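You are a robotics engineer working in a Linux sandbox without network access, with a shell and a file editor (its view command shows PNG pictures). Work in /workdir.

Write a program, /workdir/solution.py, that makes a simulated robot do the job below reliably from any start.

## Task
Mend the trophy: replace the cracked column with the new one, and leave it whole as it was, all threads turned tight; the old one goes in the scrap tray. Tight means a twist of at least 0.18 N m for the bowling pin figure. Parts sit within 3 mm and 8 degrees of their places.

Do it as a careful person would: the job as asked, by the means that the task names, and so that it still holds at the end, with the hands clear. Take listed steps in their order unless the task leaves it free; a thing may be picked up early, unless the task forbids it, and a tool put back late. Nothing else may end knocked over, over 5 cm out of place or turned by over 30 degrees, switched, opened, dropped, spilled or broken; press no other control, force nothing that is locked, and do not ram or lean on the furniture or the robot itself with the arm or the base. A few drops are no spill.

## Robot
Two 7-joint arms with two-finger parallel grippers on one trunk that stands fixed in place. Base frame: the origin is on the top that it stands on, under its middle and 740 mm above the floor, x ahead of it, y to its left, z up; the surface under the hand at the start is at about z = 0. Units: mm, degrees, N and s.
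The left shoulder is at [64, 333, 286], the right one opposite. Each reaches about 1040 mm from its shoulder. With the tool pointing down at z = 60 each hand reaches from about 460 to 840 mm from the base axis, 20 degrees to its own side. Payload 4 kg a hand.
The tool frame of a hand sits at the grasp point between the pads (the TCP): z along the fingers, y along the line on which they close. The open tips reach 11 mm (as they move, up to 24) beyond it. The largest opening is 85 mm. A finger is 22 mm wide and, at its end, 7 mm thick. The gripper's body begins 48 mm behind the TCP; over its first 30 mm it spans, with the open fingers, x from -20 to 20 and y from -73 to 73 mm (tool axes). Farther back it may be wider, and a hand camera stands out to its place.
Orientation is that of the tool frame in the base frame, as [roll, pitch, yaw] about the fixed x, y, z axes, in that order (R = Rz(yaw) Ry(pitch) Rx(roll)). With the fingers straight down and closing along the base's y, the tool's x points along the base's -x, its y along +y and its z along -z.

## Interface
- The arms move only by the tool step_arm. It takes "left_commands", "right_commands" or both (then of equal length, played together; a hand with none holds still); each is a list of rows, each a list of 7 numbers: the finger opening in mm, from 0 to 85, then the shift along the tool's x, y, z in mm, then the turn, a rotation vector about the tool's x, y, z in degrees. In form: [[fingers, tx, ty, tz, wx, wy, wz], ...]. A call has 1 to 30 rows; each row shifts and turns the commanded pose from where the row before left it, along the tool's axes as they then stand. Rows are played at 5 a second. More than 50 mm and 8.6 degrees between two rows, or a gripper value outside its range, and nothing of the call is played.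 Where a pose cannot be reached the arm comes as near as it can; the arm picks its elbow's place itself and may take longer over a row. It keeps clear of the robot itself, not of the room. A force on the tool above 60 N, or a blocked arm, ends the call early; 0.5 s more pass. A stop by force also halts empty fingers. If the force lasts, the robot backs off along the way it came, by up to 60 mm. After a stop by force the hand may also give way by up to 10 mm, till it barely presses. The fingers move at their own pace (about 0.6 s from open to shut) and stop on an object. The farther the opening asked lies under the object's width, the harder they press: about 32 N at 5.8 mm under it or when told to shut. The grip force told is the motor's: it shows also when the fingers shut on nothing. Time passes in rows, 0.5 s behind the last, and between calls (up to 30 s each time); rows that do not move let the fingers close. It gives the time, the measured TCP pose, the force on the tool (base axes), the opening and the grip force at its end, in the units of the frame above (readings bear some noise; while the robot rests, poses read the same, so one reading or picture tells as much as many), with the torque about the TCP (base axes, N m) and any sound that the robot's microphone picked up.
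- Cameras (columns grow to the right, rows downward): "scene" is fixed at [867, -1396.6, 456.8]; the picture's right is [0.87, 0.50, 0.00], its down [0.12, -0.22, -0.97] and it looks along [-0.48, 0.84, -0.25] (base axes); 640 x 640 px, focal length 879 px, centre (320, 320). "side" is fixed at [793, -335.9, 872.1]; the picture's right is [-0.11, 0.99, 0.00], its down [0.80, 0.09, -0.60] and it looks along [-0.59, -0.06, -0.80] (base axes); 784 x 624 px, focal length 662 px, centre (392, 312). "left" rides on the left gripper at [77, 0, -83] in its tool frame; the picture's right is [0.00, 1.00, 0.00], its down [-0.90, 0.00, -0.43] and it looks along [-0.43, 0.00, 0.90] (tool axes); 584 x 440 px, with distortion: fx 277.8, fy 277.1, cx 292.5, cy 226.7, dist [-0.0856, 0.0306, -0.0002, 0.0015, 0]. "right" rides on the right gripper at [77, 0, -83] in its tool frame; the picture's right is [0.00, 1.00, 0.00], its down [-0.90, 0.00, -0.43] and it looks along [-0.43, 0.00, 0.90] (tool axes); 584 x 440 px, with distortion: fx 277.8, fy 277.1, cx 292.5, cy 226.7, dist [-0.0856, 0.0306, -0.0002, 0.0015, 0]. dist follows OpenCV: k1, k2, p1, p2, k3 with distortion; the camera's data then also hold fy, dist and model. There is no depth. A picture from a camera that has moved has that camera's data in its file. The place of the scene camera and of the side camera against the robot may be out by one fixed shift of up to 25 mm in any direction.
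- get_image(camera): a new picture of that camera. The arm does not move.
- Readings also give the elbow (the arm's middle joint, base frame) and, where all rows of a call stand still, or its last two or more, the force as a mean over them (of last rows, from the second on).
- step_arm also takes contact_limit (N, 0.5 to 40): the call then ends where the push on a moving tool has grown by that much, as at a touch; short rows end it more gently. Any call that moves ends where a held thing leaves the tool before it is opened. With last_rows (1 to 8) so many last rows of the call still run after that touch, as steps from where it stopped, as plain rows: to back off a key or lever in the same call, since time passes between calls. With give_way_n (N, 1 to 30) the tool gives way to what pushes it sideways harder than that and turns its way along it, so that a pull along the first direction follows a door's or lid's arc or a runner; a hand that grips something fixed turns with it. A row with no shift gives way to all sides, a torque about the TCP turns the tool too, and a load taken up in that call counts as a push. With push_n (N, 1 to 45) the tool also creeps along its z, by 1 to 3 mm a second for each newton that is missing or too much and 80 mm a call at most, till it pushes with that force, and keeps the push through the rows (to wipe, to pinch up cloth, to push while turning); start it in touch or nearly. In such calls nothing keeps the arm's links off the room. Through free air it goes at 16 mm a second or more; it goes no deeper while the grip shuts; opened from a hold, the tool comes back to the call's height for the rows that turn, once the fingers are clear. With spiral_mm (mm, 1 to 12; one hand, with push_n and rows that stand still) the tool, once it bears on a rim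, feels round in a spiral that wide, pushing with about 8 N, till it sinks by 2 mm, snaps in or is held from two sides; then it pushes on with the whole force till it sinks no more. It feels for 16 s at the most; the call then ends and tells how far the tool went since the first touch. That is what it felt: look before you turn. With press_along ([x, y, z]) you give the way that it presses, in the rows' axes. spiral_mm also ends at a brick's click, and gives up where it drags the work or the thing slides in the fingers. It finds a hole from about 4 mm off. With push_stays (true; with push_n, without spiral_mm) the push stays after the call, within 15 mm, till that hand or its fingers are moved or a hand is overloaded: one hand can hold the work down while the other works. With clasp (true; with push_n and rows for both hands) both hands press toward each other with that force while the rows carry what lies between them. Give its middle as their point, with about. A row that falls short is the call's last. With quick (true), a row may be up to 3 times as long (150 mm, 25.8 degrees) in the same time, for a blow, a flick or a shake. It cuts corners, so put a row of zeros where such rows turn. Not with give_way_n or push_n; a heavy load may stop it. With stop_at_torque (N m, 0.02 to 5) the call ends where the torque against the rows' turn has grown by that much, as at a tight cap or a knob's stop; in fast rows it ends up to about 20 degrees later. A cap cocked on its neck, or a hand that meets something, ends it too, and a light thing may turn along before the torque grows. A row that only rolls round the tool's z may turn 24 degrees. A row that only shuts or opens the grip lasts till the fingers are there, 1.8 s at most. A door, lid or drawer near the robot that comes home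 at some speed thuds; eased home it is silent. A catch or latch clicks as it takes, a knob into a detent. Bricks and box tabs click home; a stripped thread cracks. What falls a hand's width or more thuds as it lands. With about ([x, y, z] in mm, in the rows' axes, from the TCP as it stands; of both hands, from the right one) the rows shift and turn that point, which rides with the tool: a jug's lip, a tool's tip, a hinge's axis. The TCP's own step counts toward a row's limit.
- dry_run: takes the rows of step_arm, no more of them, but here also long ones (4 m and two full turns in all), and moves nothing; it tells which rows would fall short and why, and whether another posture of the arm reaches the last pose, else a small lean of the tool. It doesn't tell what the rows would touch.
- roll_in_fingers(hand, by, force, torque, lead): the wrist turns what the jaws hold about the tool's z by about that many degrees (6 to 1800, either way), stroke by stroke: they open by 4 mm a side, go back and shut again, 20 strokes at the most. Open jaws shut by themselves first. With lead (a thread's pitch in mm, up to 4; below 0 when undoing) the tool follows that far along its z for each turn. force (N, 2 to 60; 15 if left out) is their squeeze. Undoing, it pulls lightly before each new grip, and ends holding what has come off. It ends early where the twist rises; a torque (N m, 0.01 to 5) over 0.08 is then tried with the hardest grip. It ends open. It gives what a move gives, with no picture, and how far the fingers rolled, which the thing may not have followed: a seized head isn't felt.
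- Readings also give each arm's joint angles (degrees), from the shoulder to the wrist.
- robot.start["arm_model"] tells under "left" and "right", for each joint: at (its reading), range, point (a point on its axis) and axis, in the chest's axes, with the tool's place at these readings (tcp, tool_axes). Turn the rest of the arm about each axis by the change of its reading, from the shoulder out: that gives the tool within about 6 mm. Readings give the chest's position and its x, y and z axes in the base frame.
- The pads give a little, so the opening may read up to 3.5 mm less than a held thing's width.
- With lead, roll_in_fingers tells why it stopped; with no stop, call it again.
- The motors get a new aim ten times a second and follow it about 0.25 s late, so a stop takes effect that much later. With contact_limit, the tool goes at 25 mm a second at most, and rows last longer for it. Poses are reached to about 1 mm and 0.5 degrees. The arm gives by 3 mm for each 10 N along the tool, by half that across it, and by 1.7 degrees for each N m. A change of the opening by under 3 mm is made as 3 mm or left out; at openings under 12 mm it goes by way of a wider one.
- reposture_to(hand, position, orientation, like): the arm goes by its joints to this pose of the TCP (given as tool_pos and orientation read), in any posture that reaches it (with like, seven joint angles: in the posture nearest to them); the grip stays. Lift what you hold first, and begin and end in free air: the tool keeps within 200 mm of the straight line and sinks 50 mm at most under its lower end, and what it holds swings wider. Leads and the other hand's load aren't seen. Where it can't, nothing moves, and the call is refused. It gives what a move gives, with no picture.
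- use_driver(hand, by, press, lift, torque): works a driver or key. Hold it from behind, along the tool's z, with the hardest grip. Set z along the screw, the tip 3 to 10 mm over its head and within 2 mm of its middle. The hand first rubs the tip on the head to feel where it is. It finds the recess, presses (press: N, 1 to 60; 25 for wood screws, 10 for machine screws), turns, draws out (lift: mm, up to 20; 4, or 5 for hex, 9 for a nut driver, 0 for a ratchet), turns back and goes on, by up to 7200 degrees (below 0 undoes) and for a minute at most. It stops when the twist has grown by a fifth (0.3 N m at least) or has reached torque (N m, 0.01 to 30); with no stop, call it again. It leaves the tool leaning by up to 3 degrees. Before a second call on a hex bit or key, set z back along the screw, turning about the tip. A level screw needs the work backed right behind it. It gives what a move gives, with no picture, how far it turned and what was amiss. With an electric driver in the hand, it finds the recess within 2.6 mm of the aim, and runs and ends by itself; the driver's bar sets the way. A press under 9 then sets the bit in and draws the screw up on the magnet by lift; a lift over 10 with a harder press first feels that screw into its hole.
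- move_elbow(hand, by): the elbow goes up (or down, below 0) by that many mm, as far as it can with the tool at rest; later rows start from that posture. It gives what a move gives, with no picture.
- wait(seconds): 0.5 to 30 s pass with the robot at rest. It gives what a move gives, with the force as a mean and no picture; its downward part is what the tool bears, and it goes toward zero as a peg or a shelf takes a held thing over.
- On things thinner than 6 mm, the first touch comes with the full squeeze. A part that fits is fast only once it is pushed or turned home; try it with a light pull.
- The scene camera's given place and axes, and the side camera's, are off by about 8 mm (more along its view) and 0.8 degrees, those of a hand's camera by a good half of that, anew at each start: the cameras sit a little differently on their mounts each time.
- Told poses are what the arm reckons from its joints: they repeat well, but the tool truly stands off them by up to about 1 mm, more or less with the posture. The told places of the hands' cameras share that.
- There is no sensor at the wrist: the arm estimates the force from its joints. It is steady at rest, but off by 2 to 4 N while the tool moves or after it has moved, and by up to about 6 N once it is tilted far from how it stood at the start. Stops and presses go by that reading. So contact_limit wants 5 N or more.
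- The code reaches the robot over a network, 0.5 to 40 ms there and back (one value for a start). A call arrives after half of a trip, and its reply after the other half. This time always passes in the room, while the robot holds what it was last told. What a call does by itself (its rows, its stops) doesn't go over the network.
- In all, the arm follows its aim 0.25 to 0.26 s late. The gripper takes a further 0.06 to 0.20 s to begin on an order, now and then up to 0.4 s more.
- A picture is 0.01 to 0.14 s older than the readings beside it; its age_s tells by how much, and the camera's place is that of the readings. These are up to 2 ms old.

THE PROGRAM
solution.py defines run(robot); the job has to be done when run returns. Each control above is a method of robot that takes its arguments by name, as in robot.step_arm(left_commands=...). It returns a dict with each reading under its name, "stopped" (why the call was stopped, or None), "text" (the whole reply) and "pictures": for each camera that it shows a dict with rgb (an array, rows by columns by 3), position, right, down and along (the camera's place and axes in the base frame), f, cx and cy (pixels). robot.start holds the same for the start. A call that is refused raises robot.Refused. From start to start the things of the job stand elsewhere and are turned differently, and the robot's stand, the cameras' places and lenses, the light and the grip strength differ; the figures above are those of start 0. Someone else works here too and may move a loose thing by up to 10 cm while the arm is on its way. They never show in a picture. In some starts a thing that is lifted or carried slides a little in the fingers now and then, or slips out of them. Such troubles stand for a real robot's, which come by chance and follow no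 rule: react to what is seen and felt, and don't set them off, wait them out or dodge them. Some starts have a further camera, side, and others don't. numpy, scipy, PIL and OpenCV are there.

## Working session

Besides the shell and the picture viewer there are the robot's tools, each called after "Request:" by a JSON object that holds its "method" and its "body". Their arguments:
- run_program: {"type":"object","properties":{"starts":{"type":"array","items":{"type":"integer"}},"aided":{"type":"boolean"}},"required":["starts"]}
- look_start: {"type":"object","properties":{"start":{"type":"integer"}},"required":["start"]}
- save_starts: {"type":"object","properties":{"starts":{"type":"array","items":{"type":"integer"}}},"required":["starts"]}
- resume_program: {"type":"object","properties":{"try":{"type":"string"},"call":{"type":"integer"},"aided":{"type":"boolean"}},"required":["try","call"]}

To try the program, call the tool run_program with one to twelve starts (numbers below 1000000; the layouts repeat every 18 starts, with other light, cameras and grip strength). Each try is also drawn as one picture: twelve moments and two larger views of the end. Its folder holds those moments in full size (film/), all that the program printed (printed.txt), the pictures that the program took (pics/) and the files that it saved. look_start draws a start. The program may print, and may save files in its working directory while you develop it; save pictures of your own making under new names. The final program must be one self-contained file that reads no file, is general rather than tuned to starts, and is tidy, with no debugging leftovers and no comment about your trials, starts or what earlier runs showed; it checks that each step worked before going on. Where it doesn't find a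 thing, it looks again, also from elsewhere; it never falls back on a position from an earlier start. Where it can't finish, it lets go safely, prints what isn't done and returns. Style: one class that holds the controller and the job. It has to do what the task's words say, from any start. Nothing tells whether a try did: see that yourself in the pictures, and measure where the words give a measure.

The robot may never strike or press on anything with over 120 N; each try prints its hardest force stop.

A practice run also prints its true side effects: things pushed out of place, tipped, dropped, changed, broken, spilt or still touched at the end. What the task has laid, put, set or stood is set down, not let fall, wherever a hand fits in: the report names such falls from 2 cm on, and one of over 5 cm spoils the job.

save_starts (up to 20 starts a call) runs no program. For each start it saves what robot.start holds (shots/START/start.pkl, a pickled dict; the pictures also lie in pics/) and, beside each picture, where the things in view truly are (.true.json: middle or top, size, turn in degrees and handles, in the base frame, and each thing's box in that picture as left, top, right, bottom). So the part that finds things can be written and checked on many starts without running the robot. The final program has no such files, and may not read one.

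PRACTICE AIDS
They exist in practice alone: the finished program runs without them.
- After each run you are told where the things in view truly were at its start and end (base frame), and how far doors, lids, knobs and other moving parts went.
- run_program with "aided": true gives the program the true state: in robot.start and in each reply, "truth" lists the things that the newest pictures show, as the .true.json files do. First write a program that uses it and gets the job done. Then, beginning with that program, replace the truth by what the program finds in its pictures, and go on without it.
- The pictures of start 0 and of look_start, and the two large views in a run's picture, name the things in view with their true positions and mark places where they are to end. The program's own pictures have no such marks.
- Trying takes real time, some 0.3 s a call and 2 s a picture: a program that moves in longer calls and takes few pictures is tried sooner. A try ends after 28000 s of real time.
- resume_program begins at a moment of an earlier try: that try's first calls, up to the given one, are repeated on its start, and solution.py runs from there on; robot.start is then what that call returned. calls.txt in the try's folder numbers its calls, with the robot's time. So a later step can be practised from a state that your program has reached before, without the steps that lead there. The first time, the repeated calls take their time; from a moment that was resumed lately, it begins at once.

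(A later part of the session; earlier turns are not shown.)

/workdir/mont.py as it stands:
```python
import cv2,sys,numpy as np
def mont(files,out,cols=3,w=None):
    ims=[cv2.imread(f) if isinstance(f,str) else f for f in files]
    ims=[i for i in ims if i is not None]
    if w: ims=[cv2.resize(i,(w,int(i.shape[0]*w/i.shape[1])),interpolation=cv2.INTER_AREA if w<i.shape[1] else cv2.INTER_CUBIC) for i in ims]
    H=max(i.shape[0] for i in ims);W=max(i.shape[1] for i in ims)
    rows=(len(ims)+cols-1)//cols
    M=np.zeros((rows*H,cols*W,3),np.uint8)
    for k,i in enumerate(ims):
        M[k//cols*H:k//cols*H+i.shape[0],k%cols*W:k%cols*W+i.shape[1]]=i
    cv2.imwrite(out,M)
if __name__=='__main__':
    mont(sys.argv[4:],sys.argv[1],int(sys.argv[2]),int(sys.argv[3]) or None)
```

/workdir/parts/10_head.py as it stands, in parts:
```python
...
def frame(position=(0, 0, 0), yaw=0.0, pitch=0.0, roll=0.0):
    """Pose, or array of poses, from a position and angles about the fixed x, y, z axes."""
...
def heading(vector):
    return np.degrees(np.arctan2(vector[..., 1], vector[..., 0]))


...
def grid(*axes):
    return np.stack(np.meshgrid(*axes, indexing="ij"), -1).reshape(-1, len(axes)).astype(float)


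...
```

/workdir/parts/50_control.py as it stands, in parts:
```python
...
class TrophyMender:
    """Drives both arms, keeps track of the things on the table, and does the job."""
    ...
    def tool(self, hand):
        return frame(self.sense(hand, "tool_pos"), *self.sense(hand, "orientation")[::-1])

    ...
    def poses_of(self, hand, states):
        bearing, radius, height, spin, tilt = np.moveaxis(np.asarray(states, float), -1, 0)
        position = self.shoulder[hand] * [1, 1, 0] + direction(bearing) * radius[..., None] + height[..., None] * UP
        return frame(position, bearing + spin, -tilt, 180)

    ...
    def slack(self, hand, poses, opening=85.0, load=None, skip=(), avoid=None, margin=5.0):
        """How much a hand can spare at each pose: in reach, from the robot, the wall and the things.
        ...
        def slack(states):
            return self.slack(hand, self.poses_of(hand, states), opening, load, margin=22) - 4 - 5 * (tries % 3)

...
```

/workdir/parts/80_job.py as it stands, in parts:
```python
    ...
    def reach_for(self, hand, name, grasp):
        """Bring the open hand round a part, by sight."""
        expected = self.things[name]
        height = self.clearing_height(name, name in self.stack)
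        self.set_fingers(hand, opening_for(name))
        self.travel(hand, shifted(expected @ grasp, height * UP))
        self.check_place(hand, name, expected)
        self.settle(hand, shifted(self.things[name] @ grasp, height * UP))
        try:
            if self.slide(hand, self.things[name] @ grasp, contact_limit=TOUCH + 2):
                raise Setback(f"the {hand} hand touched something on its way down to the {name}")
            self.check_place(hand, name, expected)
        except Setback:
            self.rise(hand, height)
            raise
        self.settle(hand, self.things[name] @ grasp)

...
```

```bash
cd /workdir && cat > t_tw.py <<'EOF'
import re,sys,pickle,glob,numpy as np
def rel(d):
    t={x['name']:x for x in d['truth'] or [] if 'centre' in x}
    if 'bowling pin figure' in t and 'trophy base' in t: return t['trophy base']['yaw'], (t['bowling pin figure']['yaw']-t['trophy base']['yaw']+180)%360-180
for run in sys.argv[1:]:
    print('==',run)
    L=open(f'runs/{run}/log.txt').read().splitlines()
    prev=None
    for l in L:
        m=re.search(r'#(\d+) (\w+) (\w) n(\d+).* st \[ *(\S+) +(\S+) *\] F \[(.*?)\] Mz (\S+) gap (\S+) (\S+)',l)
        if m:
            cur=(int(m[1]),float(m[5]),float(m[8]),float(m[9]),float(m[10]),m[7])
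            if prev and prev[3]<28 and cur[3]>38 and prev[3]>24: last=f'#{cur[0]} back {prev[1]-cur[1]:.1f} dMz {prev[2]-cur[2]:.2f} grip {prev[4]} F {prev[5]}'; print(last,end=' ')
            prev=cur
        v=re.search(r' v(\d+)$',l)
        if v and prev and 'last' in globals() and last:
            print('base,rel',rel(pickle.load(open(f'runs/{run}/v{v[1]}.pkl','rb')))); last=None
        if l.startswith('twist'): print(l[:11],end=' ')
EOF
for r in 014_start27 014_start25 014_start22; do python3 t_tw.py $r > /tmp/o; head -4 /tmp/o; tail -9 /tmp/o; done; python3 t_tw.py 013_start15;  python3 t_tw.py 011_start15 | tail -42 | head -24
```

```text
== 014_start27
#42 back 0.0 dMz -0.06 grip 43.2 F -2.   1.   6.8 base,rel (-80.0, 24.0)
#48 back 0.2 dMz -0.04 grip 44.1 F -1.8  2.8  4.5 base,rel (-79.0, -87.0)
#53 back 0.1 dMz 0.09 grip 43.3 F -0.5 -2.   2.8 base,rel (-78.0, 163.0)
#329 back 0.2 dMz -0.02 grip 44.0 F -2.3  0.9  0.4 base,rel (-85.0, 32.0)
#335 back -0.1 dMz 0.04 grip 43.4 F -0.4 -0.3  0.5 base,rel (-85.0, 142.0)
#341 back -0.4 dMz -0.01 grip 44.3 F 2.  3.4 0.9 base,rel (-87.0, 7.0)
#350 back 0.1 dMz 0.04 grip 43.5 F -2.1  2.2  6.6 twist 0.023 base,rel (-87.0, -17.0)
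#361 back 0.2 dMz 0.15 grip 43.5 F -1.   0.7  3.6 twist 0.113 base,rel (-87.0, -41.0)
#373 back 1.0 dMz 0.46 grip 44.2 F -1.   0.7  3.  twist 0.286 base,rel (-92.0, -58.0)
#385 back 1.0 dMz 0.34 grip 43.8 F -0.2  1.4  3.6 twist 0.156 base,rel (-98.0, -65.0)
#397 back 1.1 dMz 0.64 grip 43.8 F -1.8  1.6  3.  twist 0.416 base,rel (-100.0, -68.0)
#409 back 1.1 dMz 0.47 grip 43.3 F -0.9  0.7  3.8 twist 0.256 base,rel (-108.0, -70.0)
== 014_start25
#41 back -0.1 dMz -0.06 grip 29.9 F -0.8 -2.5  4.3 base,rel (-148.0, 23.0)
#47 back -0.1 dMz -0.09 grip 29.8 F  3.1 -2.2 -0.4 base,rel (-148.0, -86.0)
#52 back 0.0 dMz -0.02 grip 29.8 F -0.5 -1.   3.8 base,rel (-148.0, 164.0)
#391 back -0.2 dMz 0.01 grip 29.7 F -2.3 -1.4 -1.1 base,rel (-154.0, -33.0)
#397 back -0.5 dMz 0.02 grip 29.7 F -0.7 -2.   0.1 base,rel (-154.0, 77.0)
#402 back -0.3 dMz 0.01 grip 30.2 F -0.2  1.6 -0.3 base,rel (-156.0, -170.0)
#408 back -0.3 dMz -0.05 grip 29.3 F  2.9 -1.7 -1.  base,rel (-157.0, -60.0)
#414 back 0.1 dMz 0.04 grip 29.6 F  1.4 -2.  -3.7 base,rel (-157.0, 51.0)
#419 back -0.1 dMz -0.08 grip 29.8 F  1.9 -1.9 -3.3 base,rel (-157.0, -85.0)
#427 back 0.0 dMz 0.11 grip 29.9 F -0.7  0.1  4.3 twist 0.073 base,rel (-157.0, -109.0)
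#438 back 0.5 dMz 0.35 grip 29.9 F  0.4 -1.6  3.  twist 0.25  base,rel (-157.0, -131.0)
#449 back 0.9 dMz 0.32 grip 30.2 F -1.4  0.3  2.8 twist 0.203 base,rel (-157.0, -132.0)
== 014_start22
#40 back 0.0 dMz -0.09 grip 33.3 F -1.9 -0.4  6.8 base,rel (102.0, 24.0)
#46 back 0.6 dMz -0.03 grip 33.8 F -0.5 -3.1  2.3 base,rel (102.0, -166.0)
#51 back 0.7 dMz -0.03 grip 33.8 F -1.1 -3.   3.1 base,rel (102.0, 5.0)
#336 back -0.1 dMz 0.08 grip 33.8 F  2.6 -2.2 -0.2 base,rel (102.0, 130.0)
#341 back -0.2 dMz 0.00 grip 33.8 F  2.4 -1.9 -0.9 base,rel (102.0, -41.0)
#346 back -0.2 dMz 0.09 grip 33.6 F  1.8 -2.7 -0.1 base,rel (102.0, 149.0)
#351 back -0.1 dMz 0.01 grip 33.5 F  2.1 -2.4 -0.7 base,rel (102.0, -21.0)
#357 back 0.0 dMz 0.02 grip 33.9 F  0.  -2.9  0.  base,rel (102.0, 168.0)
#362 back 0.0 dMz 0.04 grip 33.3 F  1.6 -3.   0.1 base,rel (102.0, 72.0)
#370 back 0.1 dMz 0.21 grip 33.8 F -2.5 -0.6  2.5 twist 0.146 base,rel (102.0, 48.0)
#381 back 1.0 dMz 0.50 grip 34.0 F -0.6 -0.7  3.6 twist 0.376 base,rel (102.0, 33.0)
#393 back 1.0 dMz 0.37 grip 33.3 F  0.2 -3.8  2.3 twist 0.276 base,rel (101.0, 33.0)
== 013_start15
#37 back 0.6 dMz 0.47 grip 30.7 F 1.6 0.1 0.1 base,rel (-83.0, -12.0)
#74 back 0.0 dMz -0.12 grip 30.6 F  0.9 -0.3  0.9 base,rel (-109.0, 0.0)
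#93 back 12.6 dMz -0.04 grip 30.5 F  0.8 -2.1 -0.6 base,rel (-110.0, 0.0)
#109 back 15.0 dMz 0.17 grip 30.8 F 0.6 0.7 0.9 base,rel (-110.0, -10.0)
#1094 back -0.6 dMz -0.48 grip 30.9 F  0.9 -1.2 -0.2 twist -0.43 base,rel (-92.0, -31.0)
#1104 back -0.3 dMz -0.19 grip 30.9 F -0.5 -0.5 -0.1 twist -0.14 base,rel (-92.0, -35.0)
#1114 back -0.4 dMz -0.26 grip 30.7 F  0.5 -0.8 -0.1 twist -0.2  base,rel (-92.0, -34.0)
#1124 back -0.6 dMz -0.38 grip 30.2 F  1.  -0.4  0.8 twist -0.34 base,rel (-92.0, -34.0)
#1134 back -0.6 dMz -0.21 grip 30.7 F -0.2 -0.9 -0.6 twist -0.2  base,rel (-94.0, -34.0)
#1143 back -0.1 dMz -0.24 grip 30.9 F  1.1  0.8 -0.3 twist -0.22 base,rel (-94.0, -31.0)
#1153 back -0.6 dMz -0.18 grip 30.6 F  1.4  0.4 -0.9 twist -0.16 base,rel (-94.0, -31.0)
#1161 back -0.3 dMz -0.36 grip 31.3 F 1.3 0.  0.1 twist -0.31 base,rel (-94.0, -29.0)
#1171 back -0.4 dMz -0.13 grip 30.9 F  0.9 -0.3 -0.8 twist -0.12 base,rel (-94.0, -29.0)
#1181 back -0.6 dMz -0.26 grip 30.9 F -0.4  1.  -0.4 twist -0.22 base,rel (-94.0, -31.0)
#1191 back -0.4 dMz -0.32 grip 30.7 F -0.4  0.7 -0.2 twist -0.29 base,rel (-94.0, -29.0)
#1200 back -0.6 dMz -0.35 grip 30.4 F  0.7  0.  -0.2 twist -0.31 base,rel (-94.0, -29.0)
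#1210 back -0.7 dMz -0.22 grip 30.6 F  1.2 -0.1 -0.8 twist -0.16 base,rel (-94.0, -31.0)
#1220 back -0.6 dMz -0.24 grip 30.9 F -1.  -1.7 -0.4 twist -0.21 base,rel (-94.0, -30.0)
#1230 back -0.7 dMz -0.28 grip 29.9 F -0.5 -0.5 -0.7 twist -0.24 base,rel (-94.0, -32.0)
#1240 back -0.1 dMz -0.24 grip 30.1 F 0.3 0.2 0.  twist -0.16 base,rel (-94.0, -35.0)
#1250 back -0.6 dMz -0.32 grip 30.6 F  0.8 -0.1 -1.3 twist -0.24 base,rel (-94.0, -33.0)
#1260 back -0.7 dMz -0.27 grip 31.4 F -0.5  0.6 -1.1 twist -0.21 base,rel (-94.0, -31.0)
#1270 back -0.7 dMz -0.29 grip 30.8 F  0.9 -0.3  0.3 twist -0.27 base,rel (-94.0, -35.0)
#1280 back -0.6 dMz -0.18 grip 30.5 F  1.5  1.  -0.1 twist -0.16 base,rel (-94.0, -34.0)
#1290 back -0.6 dMz -0.31 grip 31.1 F  0.6 -1.4 -1.2 twist -0.26 base,rel (-94.0, -33.0)
#1300 back -0.6 dMz -0.27 grip 30.8 F -0.1  0.  -0.4 twist -0.26 base,rel (-95.0, -31.0)
#1309 back -0.6 dMz -0.17 grip 31.2 F  0.   0.  -1.1 twist -0.12 base,rel (-95.0, -31.0)
#1319 back -0.6 dMz -0.24 grip 30.8 F -1.3  0.  -1.1 twist -0.21 base,rel (-95.0, -29.0)
```

```bash
cd /workdir && grep -v "^   stack" runs/014_start19/log.txt | sed -n '1,22p;85,112p' | cut -c1-330 | sed 's/step_a //; s/contact_limit/cl/'
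```

```text
  #2 l n10  t3/2 [260.3 139.  470.4] st [-120.2    0.1] F [-1.9 -1.2 -0.9] Mz 0.03 gap 85.2 0.0 elb 1 
  #4 r n14  t6/5 [ 259.  -138.2  470.2] st [-120.2    0.3] F [ 0.8  0.3 -1.9] Mz 0.06 gap 85.2 0.0 elb 2 
  #5 get_im l n0  v001
  #7 l n17  t10/10 [261.  138.5 470.7] st [-0.1  0.2] F [-3.  -1.9 -2.2] Mz 0.15 gap 85.2 0.0 elb 3 
  #8 get_im l n0  v002
  #10 l n17  t14/13 [261.2 138.8 470.5] st [119.9   0.1] F [-2.3 -1.8  0.3] Mz 0.05 gap 85.2 0.0 elb 5 
  #11 get_im l n0  v003
  #12 get_im r n0  v004
  #14 r n17  t18/18 [ 259.2 -139.1  469.6] st [0.  0.1] F [-0.3  0.7  0.1] Mz 0.09 gap 85.2 0.0 elb 4 
  #15 get_im r n0  v005
  #17 r n17  t22/22 [ 259.2 -139.2  469.6] st [120.   -0.1] F [-1.5  0.   0.4] Mz -0.12 gap 85.2 0.1 elb 7 
  #18 get_im r n0  v006
{'base': (array([ 199., -241.,    0.]), -59), 'new column': (array([ 293., -404.,    0.]), 107), 'tier': (array([ 199., -241.,  117.]), -59), 'riser': (array([ 199., -241.,  133.]), -59), 'figure': (array([ 199., -241.,  161.]), -59), 'cracked column': (array([ 199., -241.,   42.]), -59), 'tray': (array([ 396., -509.,    0.]), -
  #20 r n5  t24/24 [ 198.  -241.6  339.2] st [109.8  -0.1] F [-0.4  1.1 -0.3] Mz 0.09 gap 85.2 0.1 elb 40 
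  #21 get_im r n0  v007
  #23 r n15  t27/28 [ 198.9 -240.9  340.3] st [-0.3  0.2] F [-1.9  0.1  0.5] Mz 0.14 gap 85.2 0.0 elb 46 
  #24 get_im r n0  v008
  #26 r n15  t31/32 [ 199.4 -240.7  340.6] st [-110.2    0. ] F [ 0.6  0.4 -0.6] Mz 0.04 gap 85.2 0.1 elb 158 
  #27 move_e r n0 by=27.316009709420086 t32/33 [ 199.3 -240.9  340.7] st [-110.    -0.1] F [-0.3  0.7 -0.6] Mz -0.01 gap 85.2 0.1 elb 83 
  #28 get_im r n0  v009
  #29 r n1  t33/35 [ 199.3 -240.9  340.7] st [-110.    -0.1] F [-0.4  0.9 -0.5] Mz -0.02 gap 45.1 0.0 elb 83 
  #31 r n3  t34/36 [ 198.5 -241.4  302.6] st [-124.9   -0.1] F [-0.1  1.5  0.3] Mz -0.06 gap 45.1 0.1 elb 97 
   in hand figure True off [-0.5 -0.4  0.6] tilt 0
  #94 r n4 cl=8 t162/334 [166.7  45.2  53.3] st [-14.   0.] F [-0.5  0.9 -0.9] Mz -0.01 gap 25.9 26.0 elb 23 
  #95 r n8 cl=6 t164/335 [166.6  45.2  50.2] st [-14.   0.] F [-0.8  0.5  1.7] Mz 0.0 gap 25.9 25.7 elb 24 {'stopped': "stopped in row 7 (right hand): the force on the tool changed by as much as was asked; the commanded pose now lies on the row's line, as far along as the tool got", 'stopped in row 7 (right han
  #96 r n1  t165/336 [166.6  45.2  50.2] st [-14.   0.] F [-0.7  0.9  1.4] Mz 0.01 gap 45.6 0.1 elb 24 
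  #97 r n4  t166/337 [166.9  45.  140.8] st [-14.5  -0.1] F [-0.7  0.6 -0.2] Mz 0.07 gap 45.6 0.0 elb 25 
  #98 get_im r n0  v023
PLAN riser aside right -10 aside [ 342.7 -307.3    0. ]
Traceback (most recent call last):
  File "solution.py", line 1010, in run
    m.mend()
    ~~~~~~^^
  File "solution.py", line 852, in mend
    self.move(name, "aside")
    ~~~~~~~~~^^^^^^^^^^^^^^^
  File "solution.py", line 755, in move
    self.begin_with(plan.hand, np.array([self.things[name], plan.place]) @ plan.grasp)
    ~~~~~~~~~~~~~~~^^^^^^^^^^^^^^^^^^^^^^^^^^^^^^^^^^^^^^^^^^^^^^^^^^^^^^^^^^^^^^^^^^^
  File "solution.py", line 767, in begin_with
    self.make_way(hand, poses)
    ~~~~~~~~~~~~~^^^^^^^^^^^^^
  File "solution.py", line 517, in make_way
    self.travel(idle, self.poses_of(idle, spots[best]))
    ~~~~~~~~~~~^^^^^^^^^^^^^^^^^^^^^^^^^^^^^^^^^^^^^^^^
  File "solution.py", line 484, in travel
    raise RuntimeError(f"the {hand} hand finds no free way")
RuntimeError: the left hand finds no free way

GAVE UP the left hand finds no free way
```

```bash
cd /workdir && awk '/PLAN new column/{f=1} /PLAN tier rod/{f=0} f' runs/014_start25/log.txt | grep -v get_im | cut -c1-215 | sed 's/step_a //; s/contact_limit/cl/'
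```

```text
PLAN new column rod right 0 rod [179. 210.  42.]
  #168 r n1  t275/489 [ 122.5 -184.9  163.9] st [ -6.8 -19.9] F [ 0.4  2.1 -0.1] Mz 0.22 gap 60.8 0.0 elb 2 
  #170 r n12  t278/491 [ 28.4  96.3 150.5] st [ 7.8 -0.1] F [ 0.7 -1.2  0.3] Mz 0.21 gap 60.8 0.0 elb 23 
  #172 r n3 cl=8 t282/494 [29.2 95.8 86.3] st [ 7.9 -0.1] F [ 0.2 -1.2  0.8] Mz 0.29 gap 60.8 0.0 elb 20 
  #174 r n1  t283/496 [29.2 95.6 86.1] st [ 7.9 -0.1] F [ 0.2 -1.2  0.9] Mz 0.28 gap 40.4 29.7 elb 20 
  #175 r n5 cl=6 t285/498 [29.1 95.3 93.7] st [ 7.8 -0.1] F [-0.2 -1.  -3.7] Mz 0.04 gap 40.4 30.0 elb 21 
  #176 r n3 cl=8 t287/503 [ 29.3  96.5 151.4] st [ 7.8 -0. ] F [ 1.1 -0.1 -2. ] Mz 0.03 gap 40.4 30.4 elb 21 
  #178 r n23  t293/511 [178.5 209.8 287.6] st [-121.5    0.2] F [-0.3  2.5 -0.2] Mz 0.31 gap 40.4 30.4 elb 59 
   in hand new column True off [ 1.3 -0.8  0.2] tilt 1
  #181 r n2 cl=8 t294/514 [179.  210.7 262.2] st [-121.4    0.2] F [ 0.1 -1.1  0.8] Mz 0.37 gap 40.4 29.5 elb 60 
  #182 r n7 cl=6 t296/517 [178.5 210.6 255.2] st [-121.5    0.2] F [0.8 0.4 1.3] Mz 0.28 gap 40.4 29.7 elb 61 
  #183 r n1 cl=8 t297/518 [178.7 210.3 245.4] st [-121.5    0.2] F [1.  1.9 0.6] Mz 0.27 gap 40.4 29.6 elb 61 
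  #184 r n7 cl=6 t299/521 [179.2 210.3 240.6] st [-121.5   -0.3] F [ 0.8 -0.2  0. ] Mz 0.25 gap 40.4 30.2 elb 61 {'stopped': "stopped in row 7 (right hand): the force on the tool changed by as much
  #185 r n1  t300/522 [179.  210.2 245.9] st [-121.9    0.1] F [ 0.   0.3 -1.6] Mz 0.0 gap 40.4 29.8 elb 62 
  #186 r n1 cl=8 t300/523 [179.3 209.5 245.3] st [-121.8    0. ] F [-1.9  0.9 -2.1] Mz 0.03 gap 40.4 29.9 elb 62 
  #187 r n7 cl=6 t302/527 [179.3 210.1 241.3] st [-121.9    0. ] F [-1.5 -0.3  0.3] Mz 0.16 gap 40.4 30.1 elb 62 {'stopped': "stopped in row 7 (right hand): the force on the tool changed by as much
  #188 r n1  t303/528 [179.5 209.9 244.6] st [-121.3   -0.2] F [-1.8 -1.3 -1.6] Mz 0.07 gap 40.4 29.5 elb 61 
  #189 r n1 cl=8 t304/530 [179.6 210.7 245.2] st [-121.3    0.1] F [-1.  -3.3 -0.3] Mz 0.09 gap 40.4 29.6 elb 61 
  #190 r n7 cl=6 t306/533 [179.5 210.5 241.4] st [-121.3    0.1] F [-0.5 -1.8  0.9] Mz 0.21 gap 40.4 29.8 elb 62 {'stopped': "stopped in row 6 (right hand): the force on the tool changed by as much
  #191 r n1  t306/534 [179.7 210.6 243.5] st [-121.3    0.2] F [-3.2 -1.6 -2.9] Mz 0.07 gap 40.4 29.9 elb 61 
  #192 r n1 cl=8 t307/535 [178.5 210.3 244.9] st [-121.4    0.1] F [-1.6 -1.3 -3.4] Mz 0.0 gap 40.4 29.7 elb 61 
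  #193 r n7 cl=6 t309/539 [178.7 210.4 241.2] st [-121.4    0.1] F [-0.3 -0.3 -0.2] Mz 0.25 gap 40.4 29.6 elb 61 {'stopped': "stopped in row 7 (right hand): the force on the tool changed by as much
  #194 r n1  t310/540 [178.3 211.  244. ] st [-122.1    0.3] F [ 1.3 -1.9 -2.8] Mz 0.08 gap 40.4 29.6 elb 61 
  #195 r n1 cl=8 t310/541 [178.5 210.5 245.4] st [-122.    -0.2] F [ 0.7 -1.2 -0.8] Mz 0.0 gap 40.4 29.5 elb 61 
  #196 r n7 cl=6 t312/545 [178.4 210.4 241.2] st [-122.    -0.2] F [-0.5 -0.9  0.2] Mz 0.19 gap 40.4 29.8 elb 61 {'stopped': "stopped in row 7 (right hand): the force on the tool changed by as much
  #197 r n1  t313/546 [177.8 209.3 245. ] st [-121.6   -0.3] F [ 0.6  1.5 -2.8] Mz 0.04 gap 40.4 29.6 elb 60 
  #198 r n1 cl=8 t314/547 [178.2 208.8 244.4] st [-121.4    0.3] F [ 0.8 -0.8 -2.1] Mz 0.06 gap 40.4 29.8 elb 61 
  #199 r n7 cl=6 t316/550 [178.8 209.3 241.3] st [-121.4    0.3] F [1.1 0.5 0.5] Mz 0.22 gap 40.4 29.5 elb 60 {'stopped': "stopped in row 7 (right hand): the force on the tool changed by as much as
  #200 r n1  t316/551 [178.5 208.9 244.7] st [-121.5   -0.3] F [ 0.3 -0.6 -1.2] Mz 0.1 gap 40.4 29.6 elb 60 
  #201 r n1 cl=8 t317/552 [179.9 209.2 245.5] st [-121.3   -0.4] F [ 0.   1.7 -1.9] Mz 0.08 gap 40.4 29.3 elb 60 
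  #202 r n7 cl=6 t319/556 [179.6 209.3 241.5] st [-121.4   -0.3] F [-1.  -0.4  1.1] Mz 0.24 gap 40.4 29.8 elb 61 {'stopped': "stopped in row 7 (right hand): the force on the tool changed by as much
  #203 r n1  t320/557 [180.1 209.6 244.7] st [-121.7   -0. ] F [-1.9 -1.  -3. ] Mz 0.11 gap 40.4 29.7 elb 59 
  #204 r n1 cl=8 t320/559 [180.2 209.7 244.8] st [-121.7   -0.1] F [-2.8 -1.7 -2.3] Mz 0.09 gap 40.4 29.7 elb 60 
  #205 r n7 cl=6 t322/562 [180.5 209.9 241.3] st [-121.2    0. ] F [-1.9  1.2  0. ] Mz 0.19 gap 40.4 29.3 elb 60 {'stopped': "stopped in row 7 (right hand): the force on the tool changed by as much
  #206 r n1  t323/564 [180.4 209.6 244.8] st [-121.6    0.1] F [-2.4  3.8 -4.3] Mz 0.03 gap 40.4 29.0 elb 59 
  #207 r n1 cl=8 t324/565 [181.1 210.6 245.2] st [-121.6    0.4] F [-0.7  1.2 -2.4] Mz 0.08 gap 40.4 30.0 elb 60 
  #208 r n7 cl=6 t325/569 [180.9 210.5 241.4] st [-121.6    0.1] F [-2.1 -0.2 -1.5] Mz 0.21 gap 40.4 29.3 elb 59 {'stopped': "stopped in row 6 (right hand): the force on the tool changed by as much
  #209 r n1  t326/570 [181.7 210.8 243.6] st [-121.5    0.1] F [-0.9 -0.6 -1.5] Mz 0.06 gap 40.4 30.2 elb 59 
  #210 r n1 cl=8 t327/572 [181.1 211.  244.3] st [-121.2    0.3] F [-0.9 -3.4 -2.3] Mz 0.1 gap 40.4 30.1 elb 60 
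  #211 r n7 cl=6 t329/575 [180.1 210.9 241.3] st [-121.3    0.3] F [ 0.1 -2.  -0.3] Mz 0.04 gap 40.4 30.1 elb 60 {'stopped': "stopped in row 6 (right hand): the force on the tool changed by as much
  #212 r n1  t329/576 [181.3 212.1 243.7] st [-121.3    0.2] F [-1.2 -2.6 -3.2] Mz 0.0 gap 40.4 29.8 elb 60 
  #213 r n1 cl=8 t330/578 [179.6 211.7 243.8] st [-121.6    0.1] F [-0.5 -3.8 -3.1] Mz 0.15 gap 40.4 30.0 elb 59 
  #214 r n7 cl=6 t332/581 [179.4 211.7 241.2] st [-121.7    0.2] F [-1.2 -3.3 -0.6] Mz 0.2 gap 40.4 29.6 elb 60 {'stopped': "stopped in row 7 (right hand): the force on the tool changed by as much 
  #215 r n1  t332/582 [178.1 212.4 244. ] st [-121.9    0. ] F [ 0.1 -2.9 -1.9] Mz 0.03 gap 40.4 30.0 elb 59 
  #216 r n1 cl=8 t333/583 [178.2 211.9 245. ] st [-122.    0.] F [ 0.8 -1.8 -0.5] Mz -0.02 gap 40.4 29.8 elb 59 
  #217 r n7 cl=6 t335/587 [178.  212.5 241.1] st [-122.1    0.3] F [ 1.5 -1.4  1.6] Mz 0.18 gap 40.4 30.3 elb 60 {'stopped': "stopped in row 7 (right hand): the force on the tool changed by as much
  #218 r n1  t336/589 [177.  212.1 244.3] st [-121.4   -0.3] F [ 3.6 -0.2 -3.7] Mz 0.04 gap 40.4 29.4 elb 59 
  #219 r n1 cl=8 t337/590 [176.9 211.3 245.2] st [-121.4   -0.4] F [ 4.4  0.4 -2.7] Mz 0.04 gap 40.4 29.4 elb 58 
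  #220 r n7 cl=6 t338/594 [176.7 211.5 237.7] st [-121.5   -0.5] F [ 2.7 -1.2  0.8] Mz 0.18 gap 40.4 29.8 elb 58 
  #221 r n5 cl=8 t342/602 [177.5 210.7 162.4] st [-121.6   -0.4] F [ 3.3 -0.9 -2.5] Mz 0.05 gap 40.4 30.2 elb 63 {'stopped': "stopped in row 4 (right hand): the force on the tool changed by as much
  #222 r n5  t344/605 [176.6 210.9 287.8] st [-121.7   -0.4] F [-0.4  1.7 -2.3] Mz 0.05 gap 40.4 29.5 elb 51 
Trying again: something keeps the new column 34 mm above its place.
PLAN new column rod right 0 rod [179. 210.  42.]
  #224 r n2  t345/606 [177.  210.8 287.8] st [-121.7   -0.4] F [-0.2  1.6 -1.9] Mz 0.05 gap 40.4 30.3 elb 51 
   in hand new column True off [ 1.4 -0.9  1. ] tilt 1
  #227 r n1  t346/608 [176.6 209.9 286.1] st [-122.7   -0.1] F [-0.2 -0.9 -1.6] Mz 0.03 gap 40.4 29.3 elb 52 
  #228 r n1 cl=8 t347/610 [176.3 209.9 261.1] st [-122.6   -0.1] F [1.3 1.1 0.5] Mz 0.35 gap 40.4 29.5 elb 54 
  #229 r n7 cl=6 t349/613 [176.5 209.9 253.7] st [-122.6   -0.1] F [ 0.4 -0.2  1.8] Mz 0.23 gap 40.4 29.8 elb 54 
  #230 r n1 cl=8 t350/614 [176.5 210.  244.1] st [-122.6   -0.1] F [-2.3 -0.9  0.1] Mz 0.27 gap 40.4 29.7 elb 55 
  #231 r n7 cl=6 t352/617 [176.8 210.3 241.2] st [-122.6   -0.1] F [-0.5  1.3 -0.7] Mz 0.17 gap 40.4 28.6 elb 55 {'stopped': "stopped in row 7 (right hand): the force on the tool changed by as much
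  #232 r n1  t352/619 [177.3 210.  244.4] st [-123.     0.2] F [-0.7  1.4 -2.2] Mz 0.15 gap 40.4 29.5 elb 55 
  #233 r n1 cl=8 t353/620 [178.1 210.2 243.9] st [-123.    -0.2] F [-0.4  2.3 -0.3] Mz 0.13 gap 40.4 29.4 elb 55 
  #234 r n7 cl=6 t355/624 [178.4 210.2 241.2] st [-122.9   -0.1] F [-0.6  2.6 -0.1] Mz 0.22 gap 40.4 30.0 elb 56 {'stopped': "stopped in row 7 (right hand): the force on the tool changed by as much
  #235 r n1  t356/626 [178.6 209.7 243.8] st [-122.4    0.1] F [-1.9  2.2 -3.5] Mz 0.12 gap 40.4 29.9 elb 55 
  #236 r n1 cl=8 t356/627 [179.  210.5 243.8] st [-122.4    0.2] F [-3.  -0.5 -2.2] Mz 0.25 gap 40.4 29.6 elb 55 
  #237 r n7 cl=6 t358/630 [178.3 210.6 241.3] st [-122.5    0.3] F [-0.3 -0.9 -0.2] Mz 0.31 gap 40.4 29.8 elb 55 {'stopped': "stopped in row 7 (right hand): the force on the tool changed by as much
  #238 r n1  t359/632 [178.6 211.1 244.1] st [-122.9   -0.1] F [ 1.  -1.4 -0.8] Mz 0.08 gap 40.4 29.6 elb 54 
  #239 r n1 cl=8 t360/633 [177.2 210.7 243.9] st [-123.1   -0.1] F [ 2.6 -0.6 -0.4] Mz 0.11 gap 40.4 29.6 elb 55 
  #240 r n7 cl=6 t362/636 [177.3 210.8 241.1] st [-123.1   -0.1] F [ 2.3 -0.8  1.6] Mz 0.12 gap 40.4 30.1 elb 56 {'stopped': "stopped in row 7 (right hand): the force on the tool changed by as much
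  #241 r n1  t362/637 [177.  210.8 243.8] st [-122.6    0.1] F [ 1.5 -1.6 -1.5] Mz 0.14 gap 40.4 30.5 elb 54 
  #242 r n1 cl=8 t363/639 [176.5 210.2 244.3] st [-122.6    0. ] F [ 4.3  0.  -3.3] Mz 0.13 gap 40.4 30.0 elb 54 
  #243 r n7 cl=6 t365/642 [176.9 209.7 241.2] st [-122.6    0. ] F [ 2.2 -0.1 -1.1] Mz 0.19 gap 40.4 29.4 elb 54 {'stopped': "stopped in row 6 (right hand): the force on the tool changed by as much
  #244 r n1  t366/643 [176.9 209.3 244.4] st [-122.6   -0.1] F [ 1.7  1.8 -2.3] Mz 0.19 gap 40.4 30.0 elb 54 
  #245 r n1 cl=8 t366/644 [177.4 209.1 244.4] st [-122.5   -0.2] F [ 0.8  1.8 -1.6] Mz 0.18 gap 40.4 29.9 elb 54 
  #246 r n7 cl=6 t368/648 [177.3 209.  241.3] st [-123.    -0.1] F [-0.3  1.8  1.2] Mz 0.18 gap 40.4 29.9 elb 55 {'stopped': "stopped in row 6 (right hand): the force on the tool changed by as much
  #247 r n1  t369/649 [177.7 209.4 244.6] st [-122.4    0.2] F [-0.3  2.6 -1.4] Mz 0.05 gap 40.4 29.3 elb 54 
  #248 r n1 cl=8 t370/651 [177.9 209.2 243.6] st [-122.4    0. ] F [-2.5  1.2 -0.6] Mz 0.08 gap 40.4 29.9 elb 55 
  #249 r n7 cl=6 t372/654 [178.4 209.6 241.3] st [-122.3    0.2] F [-2.  -1.   0.1] Mz 0.21 gap 40.4 29.6 elb 54 {'stopped': "stopped in row 7 (right hand): the force on the tool changed by as much
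  #250 r n1  t372/656 [178.6 208.9 243.9] st [-122.8   -0.1] F [-1.7  1.1 -2.4] Mz 0.21 gap 40.4 29.6 elb 54 
  #251 r n1 cl=8 t373/658 [179.1 209.2 244. ] st [-122.7   -0.2] F [-3.  -0.2 -1.2] Mz 0.14 gap 40.4 29.3 elb 54 
  #252 r n7 cl=6 t375/662 [179.5 209.2 241.3] st [-122.7   -0.4] F [-1.   1.5 -0.8] Mz 0.12 gap 40.4 30.0 elb 54 {'stopped': "stopped in row 7 (right hand): the force on the tool changed by as much
  #253 r n1  t376/664 [179.3 210.  243.7] st [-122.7    0.1] F [-2.3 -0.6 -2.4] Mz 0.1 gap 40.4 29.5 elb 54 
  #254 r n1 cl=8 t376/665 [179.2 210.3 243.6] st [-122.8    0.3] F [-1.9 -2.1 -0.6] Mz 0.09 gap 40.4 30.2 elb 54 
  #255 r n7 cl=6 t378/669 [179.4 210.8 241.2] st [-122.2    0.2] F [-1.9 -2.7  0.4] Mz 0.11 gap 40.4 29.5 elb 54 {'stopped': "stopped in row 6 (right hand): the force on the tool changed by as much
  #256 r n1  t379/671 [180.  210.8 242.9] st [-122.7    0.1] F [-1.3 -1.8 -1.3] Mz 0.04 gap 40.4 29.6 elb 54 
  #257 r n1 cl=8 t380/672 [179.1 211.1 242.8] st [-122.9    0.3] F [-1.6 -2.9 -1.2] Mz 0.06 gap 40.4 29.4 elb 54 
  #258 r n7 cl=6 t381/675 [178.8 210.8 240.9] st [-123.     0.4] F [-0.3 -1.6  2.3] Mz 0.11 gap 40.4 29.8 elb 54 {'stopped': "stopped in row 7 (right hand): the force on the tool changed by as much
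  #259 r n1  t382/677 [179.1 212.  242.9] st [-122.2    0. ] F [ 0.1 -2.  -1.1] Mz 0.05 gap 40.4 29.0 elb 54 
  #260 r n1 cl=8 t383/678 [177.8 211.8 243.2] st [-122.4   -0. ] F [ 1.5 -3.3 -2.9] Mz 0.07 gap 40.4 29.5 elb 54 
  #261 r n7 cl=6 t385/681 [178.2 211.8 241. ] st [-122.5    0.4] F [-1.3 -3.4 -1.4] Mz 0.12 gap 40.4 29.9 elb 53 {'stopped': "stopped in row 6 (right hand): the force on the tool changed by as much
  #262 r n1  t385/683 [176.4 212.8 244. ] st [-122.9   -0.4] F [-0.1 -2.1 -2.5] Mz -0.06 gap 40.4 29.4 elb 53 
  #263 r n1 cl=8 t386/684 [176.7 212.  243.7] st [-123.    -0.3] F [ 0.5 -2.7 -1. ] Mz -0.03 gap 40.4 29.2 elb 53 
  #264 r n7 cl=6 t388/687 [177.1 211.6 241. ] st [-123.    0.] F [-0.1 -3.7  1.4] Mz 0.17 gap 40.4 30.0 elb 54 {'stopped': "stopped in row 6 (right hand): the force on the tool changed by as much a
  #265 r n1  t388/689 [176.  212.  244.2] st [-122.9   -0.1] F [ 2.5 -3.1 -0.8] Mz 0.12 gap 40.4 30.5 elb 53 
  #266 r n1 cl=8 t389/690 [176.1 211.3 244.1] st [-122.9   -0.1] F [ 1.5 -1.7 -2.3] Mz 0.2 gap 40.4 29.9 elb 53 
  #267 r n7 cl=6 t391/695 [175.4 210.4 237.3] st [-122.9   -0.3] F [2.5 0.2 0.2] Mz 0.29 gap 40.4 30.3 elb 53 
  #268 r n5 cl=8 t396/707 [176.3 210.7 132.9] st [-123.    -0.4] F [ 6.7 -1.6  0.2] Mz 0.32 gap 40.4 29.4 elb 58 
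  #269 r n8 cl=6 t397/709 [176.6 210.6 131.5] st [-122.9   -0.6] F [ 2.3 -1.  -2.1] Mz 0.36 gap 40.4 29.5 elb 58 {'stopped': "stopped in row 3 (right hand): the force on the tool changed by as much
  #270 r n7  t399/713 [176.8 210.3 287.4] st [-123.     0.2] F [ 0.1 -0.3 -2.2] Mz 0.09 gap 40.4 29.3 elb 47 
Trying again: something keeps the new column 4 mm above its place.
PLAN new column rod right 0 rod [179. 209.  42.]
  #272 r n2  t400/714 [176.7 210.4 287.2] st [-122.9    0.2] F [ 0.1 -0.3 -2. ] Mz 0.1 gap 40.4 29.5 elb 47 
   in hand new column True off [-0.1 -0.3 -0.4] tilt 2
  #275 r n1  t400/717 [176.7 210.4 287.2] st [-122.9    0.2] F [ 0.1 -0.3 -2. ] Mz 0.09 gap 40.4 29.7 elb 47 
  #276 r n2 cl=8 t402/718 [176.2 210.8 261.1] st [-123.     0.2] F [-0.3  0.7  0.1] Mz 0.32 gap 40.4 29.8 elb 48 
  #277 r n7 cl=6 t404/721 [176.2 210.7 253.9] st [-123.     0.2] F [-0.3  1.9  1.5] Mz 0.27 gap 40.4 29.8 elb 48 
  #278 r n1 cl=8 t405/722 [175.8 210.5 243.8] st [-123.     0.2] F [0.5 1.4 0.8] Mz 0.25 gap 40.4 29.7 elb 50 
  #279 r n7 cl=6 t407/724 [176.4 210.3 235.6] st [-122.9   -0.4] F [ 0.2  0.9 -0.6] Mz 0.15 gap 40.4 29.7 elb 50 
  #280 r n5 cl=8 t411/734 [177.3 209.9 132.1] st [-122.5   -0. ] F [ 2.3 -1.8  1.5] Mz 0.35 gap 40.4 29.7 elb 58 
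  #281 r n8 cl=6 t413/738 [177.2 209.8 127.8] st [-122.5   -0.1] F [ 0.8 -1.2  2.7] Mz 0.26 gap 40.4 29.1 elb 59 {'stopped': "stopped in row 6 (right hand): the force on the tool changed by as much
  #282 r n1  t414/739 [176.4 210.5 127.7] st [-122.6   -0.1] F [0.1 0.4 1.9] Mz 0.21 gap 59.6 0.1 elb 58 
  #283 r n7  t416/740 [177.1 210.4 287.6] st [-122.6   -0.1] F [ 1.2  0.2 -0.7] Mz 0.01 gap 60.0 0.1 elb 46 
   stack new column [179.0, 209.0, 80.0] 0 -150.0 base [178.0, 209.0, 86.0] -150.0
```

```bash
cd /workdir && cat > off.py <<'EOF'
"""Offline access to the program with a pickled state."""
import sys, pickle, json, glob, time, numpy as np
np.set_printoptions(precision=1, suppress=True, linewidth=180)
exec(''.join(open(f).read() for f in sorted(glob.glob('/workdir/parts/*.py'))))
class R: pass
def state(run, shot):
    r=R(); r.start=pickle.load(open(f'/workdir/runs/{run}/start.pkl','rb')); d=pickle.load(open(f'/workdir/runs/{run}/v{shot:03d}.pkl','rb'))
    r.start={**r.start,**d['read']}; m=TrophyMender(r)
    m.things,m.stack,m.load,m.opening=d['things'],d['stack'],d['load'],d['opening']
    return m,d
def stand(m):
    yaw = heading(m.things['leaflet'][:3, 0])
    T = frame([-50, -230, 0], 90) if yaw > 0 else frame([280, 170, 0], -90) if m.things['base'][1, 3] > 50 else frame([325, -325, 0], -45)
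    m.wall = (-T[:3, 1], -T[:3, 1] @ T[:3, 3] - 390)
EOF
cat > t1.py <<'EOF'
from off import *
m,d=state('014_start19',24); stand(m)
idle='left'; print(m.state('left'), m.state('right'), m.slack(idle,m.tool(idle)[None]))
spots = grid(np.arange(-165, 166, 15), [260, 400, 520], [400], [0], [0])
s=m.slack(idle, m.poses_of(idle, spots), margin=40)
print([(tuple(a[:2]),round(b)) for a,b in zip(spots.astype(int).tolist(),s) if b>0])
EOF
python3 t1.py
```

```text
[-43.5 277.6 470.4 119.8   0.1] [ 74.1 390.1 140.8 -14.5  -0.1] [-16.9]
[((-150, 400), 25), ((-150, 520), 25), ((-105, 520), 19), ((-60, 520), 8), ((-45, 400), 6), ((-45, 520), 6), ((135, 260), 6), ((135, 400), 6), ((135, 520), 6), ((150, 400), 8), ((150, 520), 8)]
```

View /workdir/runs/014_start19/film.png

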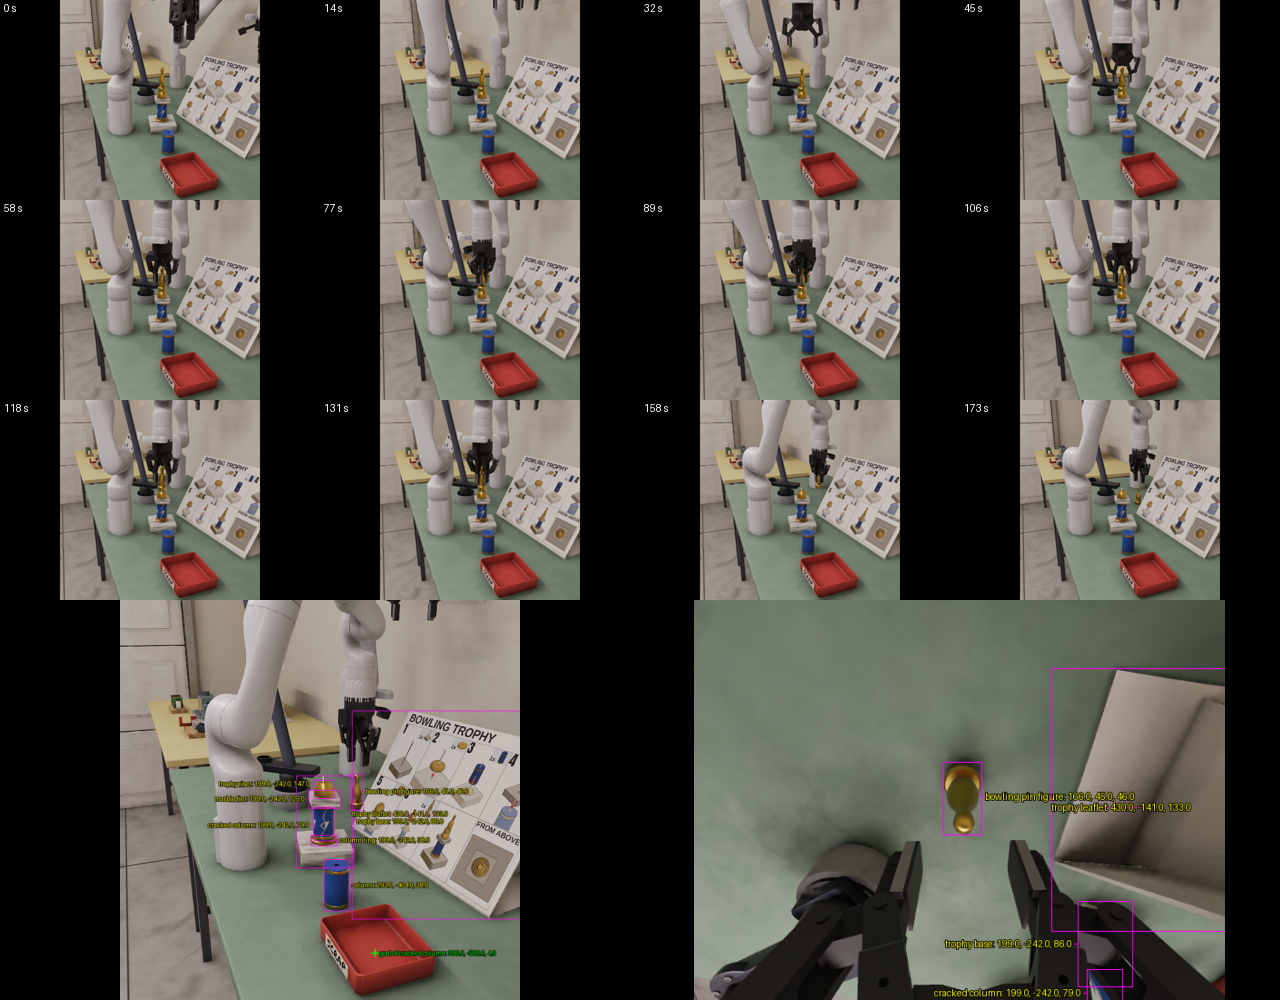

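```bash
cd /workdir && cat > vs.py <<'EOF'
"""python3 vs.py out cols width run:shot[,shot..] ...   montage of logged views"""
import sys,pickle,cv2,numpy as np
from mont import mont
ims=[]
for a in sys.argv[4:]:
    run,shots=a.split(':')
    for s in shots.split(','):
        d=pickle.load(open(f'runs/{run}/v{int(s):03d}.pkl','rb')); im=cv2.imdecode(d['pic']['rgb'],1)[...,::-1].copy()
        cv2.putText(im,f'{run[-7:]}:{s}',(4,16),0,0.55,(0,255,255),2); ims.append(im)
mont(ims,sys.argv[1],int(sys.argv[2]),int(sys.argv[3]) or None)
EOF
for s in 22 25 27; do grep -B1 "in hand" runs/014_start$s/log.txt | grep -o "v0[0-9]*\|in hand.*" | paste - - | tr '\n' ';'; echo; done; awk '/#8[0-9] |#9[0-9] /' runs/014_start27/log.txt | cut -c1-150 | head -16
```

```text
v026	in hand figure True off [-0.2 -0.4  1.8] tilt 0;v030	in hand riser True off [ 0.2 -0.1 -1.9] tilt 0;v034	in hand tier True off [-0.7  0.1 -0.1] tilt 1;v038	in hand cracked column True off [ 0.7  1.4 -4.3] tilt 0;v043	in hand new column True off [ 2.6  1.6 -6.1] tilt 3;v048	in hand tier True off [ 0.4  0.5 -0.5] tilt 0;v053	in hand riser True off [-0.  -0.5 -0. ] tilt 1;v058	in hand figure True off [-0.3  0.5  0.4] tilt 0;
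v022	in hand figure True off [0.3 2.6 4.8] tilt 6;v029	in hand riser True off [-0.1 -0.4 -0.5] tilt 0;v033	in hand tier True off [ 0.  -0.5 -1.3] tilt 0;v037	in hand cracked column True off [ 0.5  0.3 -9.5] tilt 0;v042	in hand new column True off [ 1.3 -0.8  0.2] tilt 1;v044	in hand new column True off [ 1.4 -0.9  1. ] tilt 1;v046	in hand new column True off [-0.1 -0.3 -0.4] tilt 2;v051	in hand tier True off [0.5 0.4 0.8] tilt 0;v056	in hand riser True off [0.4 0.4 0. ] tilt 1;v061	in hand figure True off [-1.2  0.4  0.4] tilt 1;
v022	in hand figure True off [ 0.2 -0.9  3.4] tilt 5;v029	in hand riser True off [ 0.2 -0.8  3.9] tilt 0;v033	in hand tier True off [ 0.8  0.5 -0.3] tilt 0;v037	in hand cracked column True off [ 0.1 -0.5  0.4] tilt 1;v042	in hand new column True off [-0.1 -0.3 -0.3] tilt 1;v047	in hand tier True off [ 1.7  0.4 -0.8] tilt 0;v052	in hand riser True off [ 0.6  1.3 -0.7] tilt 0;v057	in hand figure True off [-0.6  0.2 -0.7] tilt 0;
  #80 step_a l n21  t137/276 [124.9 193.1 216.3] st [124.9   0.1] F [-0.8  1.1  4.8] Mz -0.12 gap 25.9 43.9 elb 87 
  #81 step_a l n1  t138/277 [124.8 193.2 215.4] st [125.    0.1] F [ 0.4  0.9 -0.7] Mz -0.01 gap 44.8 0.1 elb 87 
  #82 step_a l n21  t143/282 [125.5 193.  214.8] st [-125.7    0. ] F [-1.4  1.   0.1] Mz -0.3 gap 44.8 0.0 elb 52 
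  #83 get_im l n0  v020
  #84 step_a l n1  t144/285 [125.6 193.2 214.9] st [-125.8    0. ] F [-0.8  1.6  0.6] Mz -0.31 gap 25.9 43.9 elb 52 
  #85 step_a l n21  t149/303 [124.6 192.4 215.7] st [125.1  -0. ] F [-2.7  0.6  0.8] Mz -0.2 gap 25.9 43.8 elb 88 
  #86 step_a l n1  t150/306 [125.5 193.1 215.6] st [124.4   0. ] F [-0.2  1.3  0.6] Mz -0.17 gap 45.1 0.1 elb 88 
  #87 step_a l n21  t155/310 [125.  193.3 215. ] st [-125.     0.2] F [-0.4  0.7  0.6] Mz -0.34 gap 45.1 0.1 elb 53 
  #88 get_im l n0  v021
  #89 step_a l n1  t156/311 [125.3 192.8 217. ] st [-125.4   -0. ] F [-0.7 -0.2  0.9] Mz -0.07 gap 45.1 0.1 elb 51 
  #90 step_a l n1  t157/314 [125.4 192.9 217.1] st [-125.3    0. ] F [-0.7  0.6  1.1] Mz -0.08 gap 25.9 44.2 elb 51 
  #91 step_a l n21  t162/334 [125.4 192.8 216.5] st [124.9   0. ] F [ 0.5  0.2 -0.3] Mz -0.07 gap 25.5 44.1 elb 91 
  #92 step_a l n6 contact_limit=6 t163/336 [125.4 193.1 224.8] st [124.6   0. ] F [-0.7  1.5 -0.7] Mz -0.19 gap 25.5 43.3 elb 96 
  #93 step_a l n4 contact_limit=8 t167/340 [125.3 193.4 306.9] st [124.6   0. ] F [-0.7  0.6 -0.7] Mz -0.06 gap 25.5 43.7 elb 118 
  #95 step_a l n17  t171/345 [280.   -5.7 139.3] st [-3.5  0.1] F [-0.7 -1.1 -0.1] Mz -0.15 gap 25.5 43.7 elb 92 
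  #96 move_e l n0 by=23.153277944711817 t173/346 [279.8  -5.1 139.6] st [-3.4  0.1] F [-1.3  0.3 -1. ] Mz -0.15 gap 25.5 44.1 elb 45 
```

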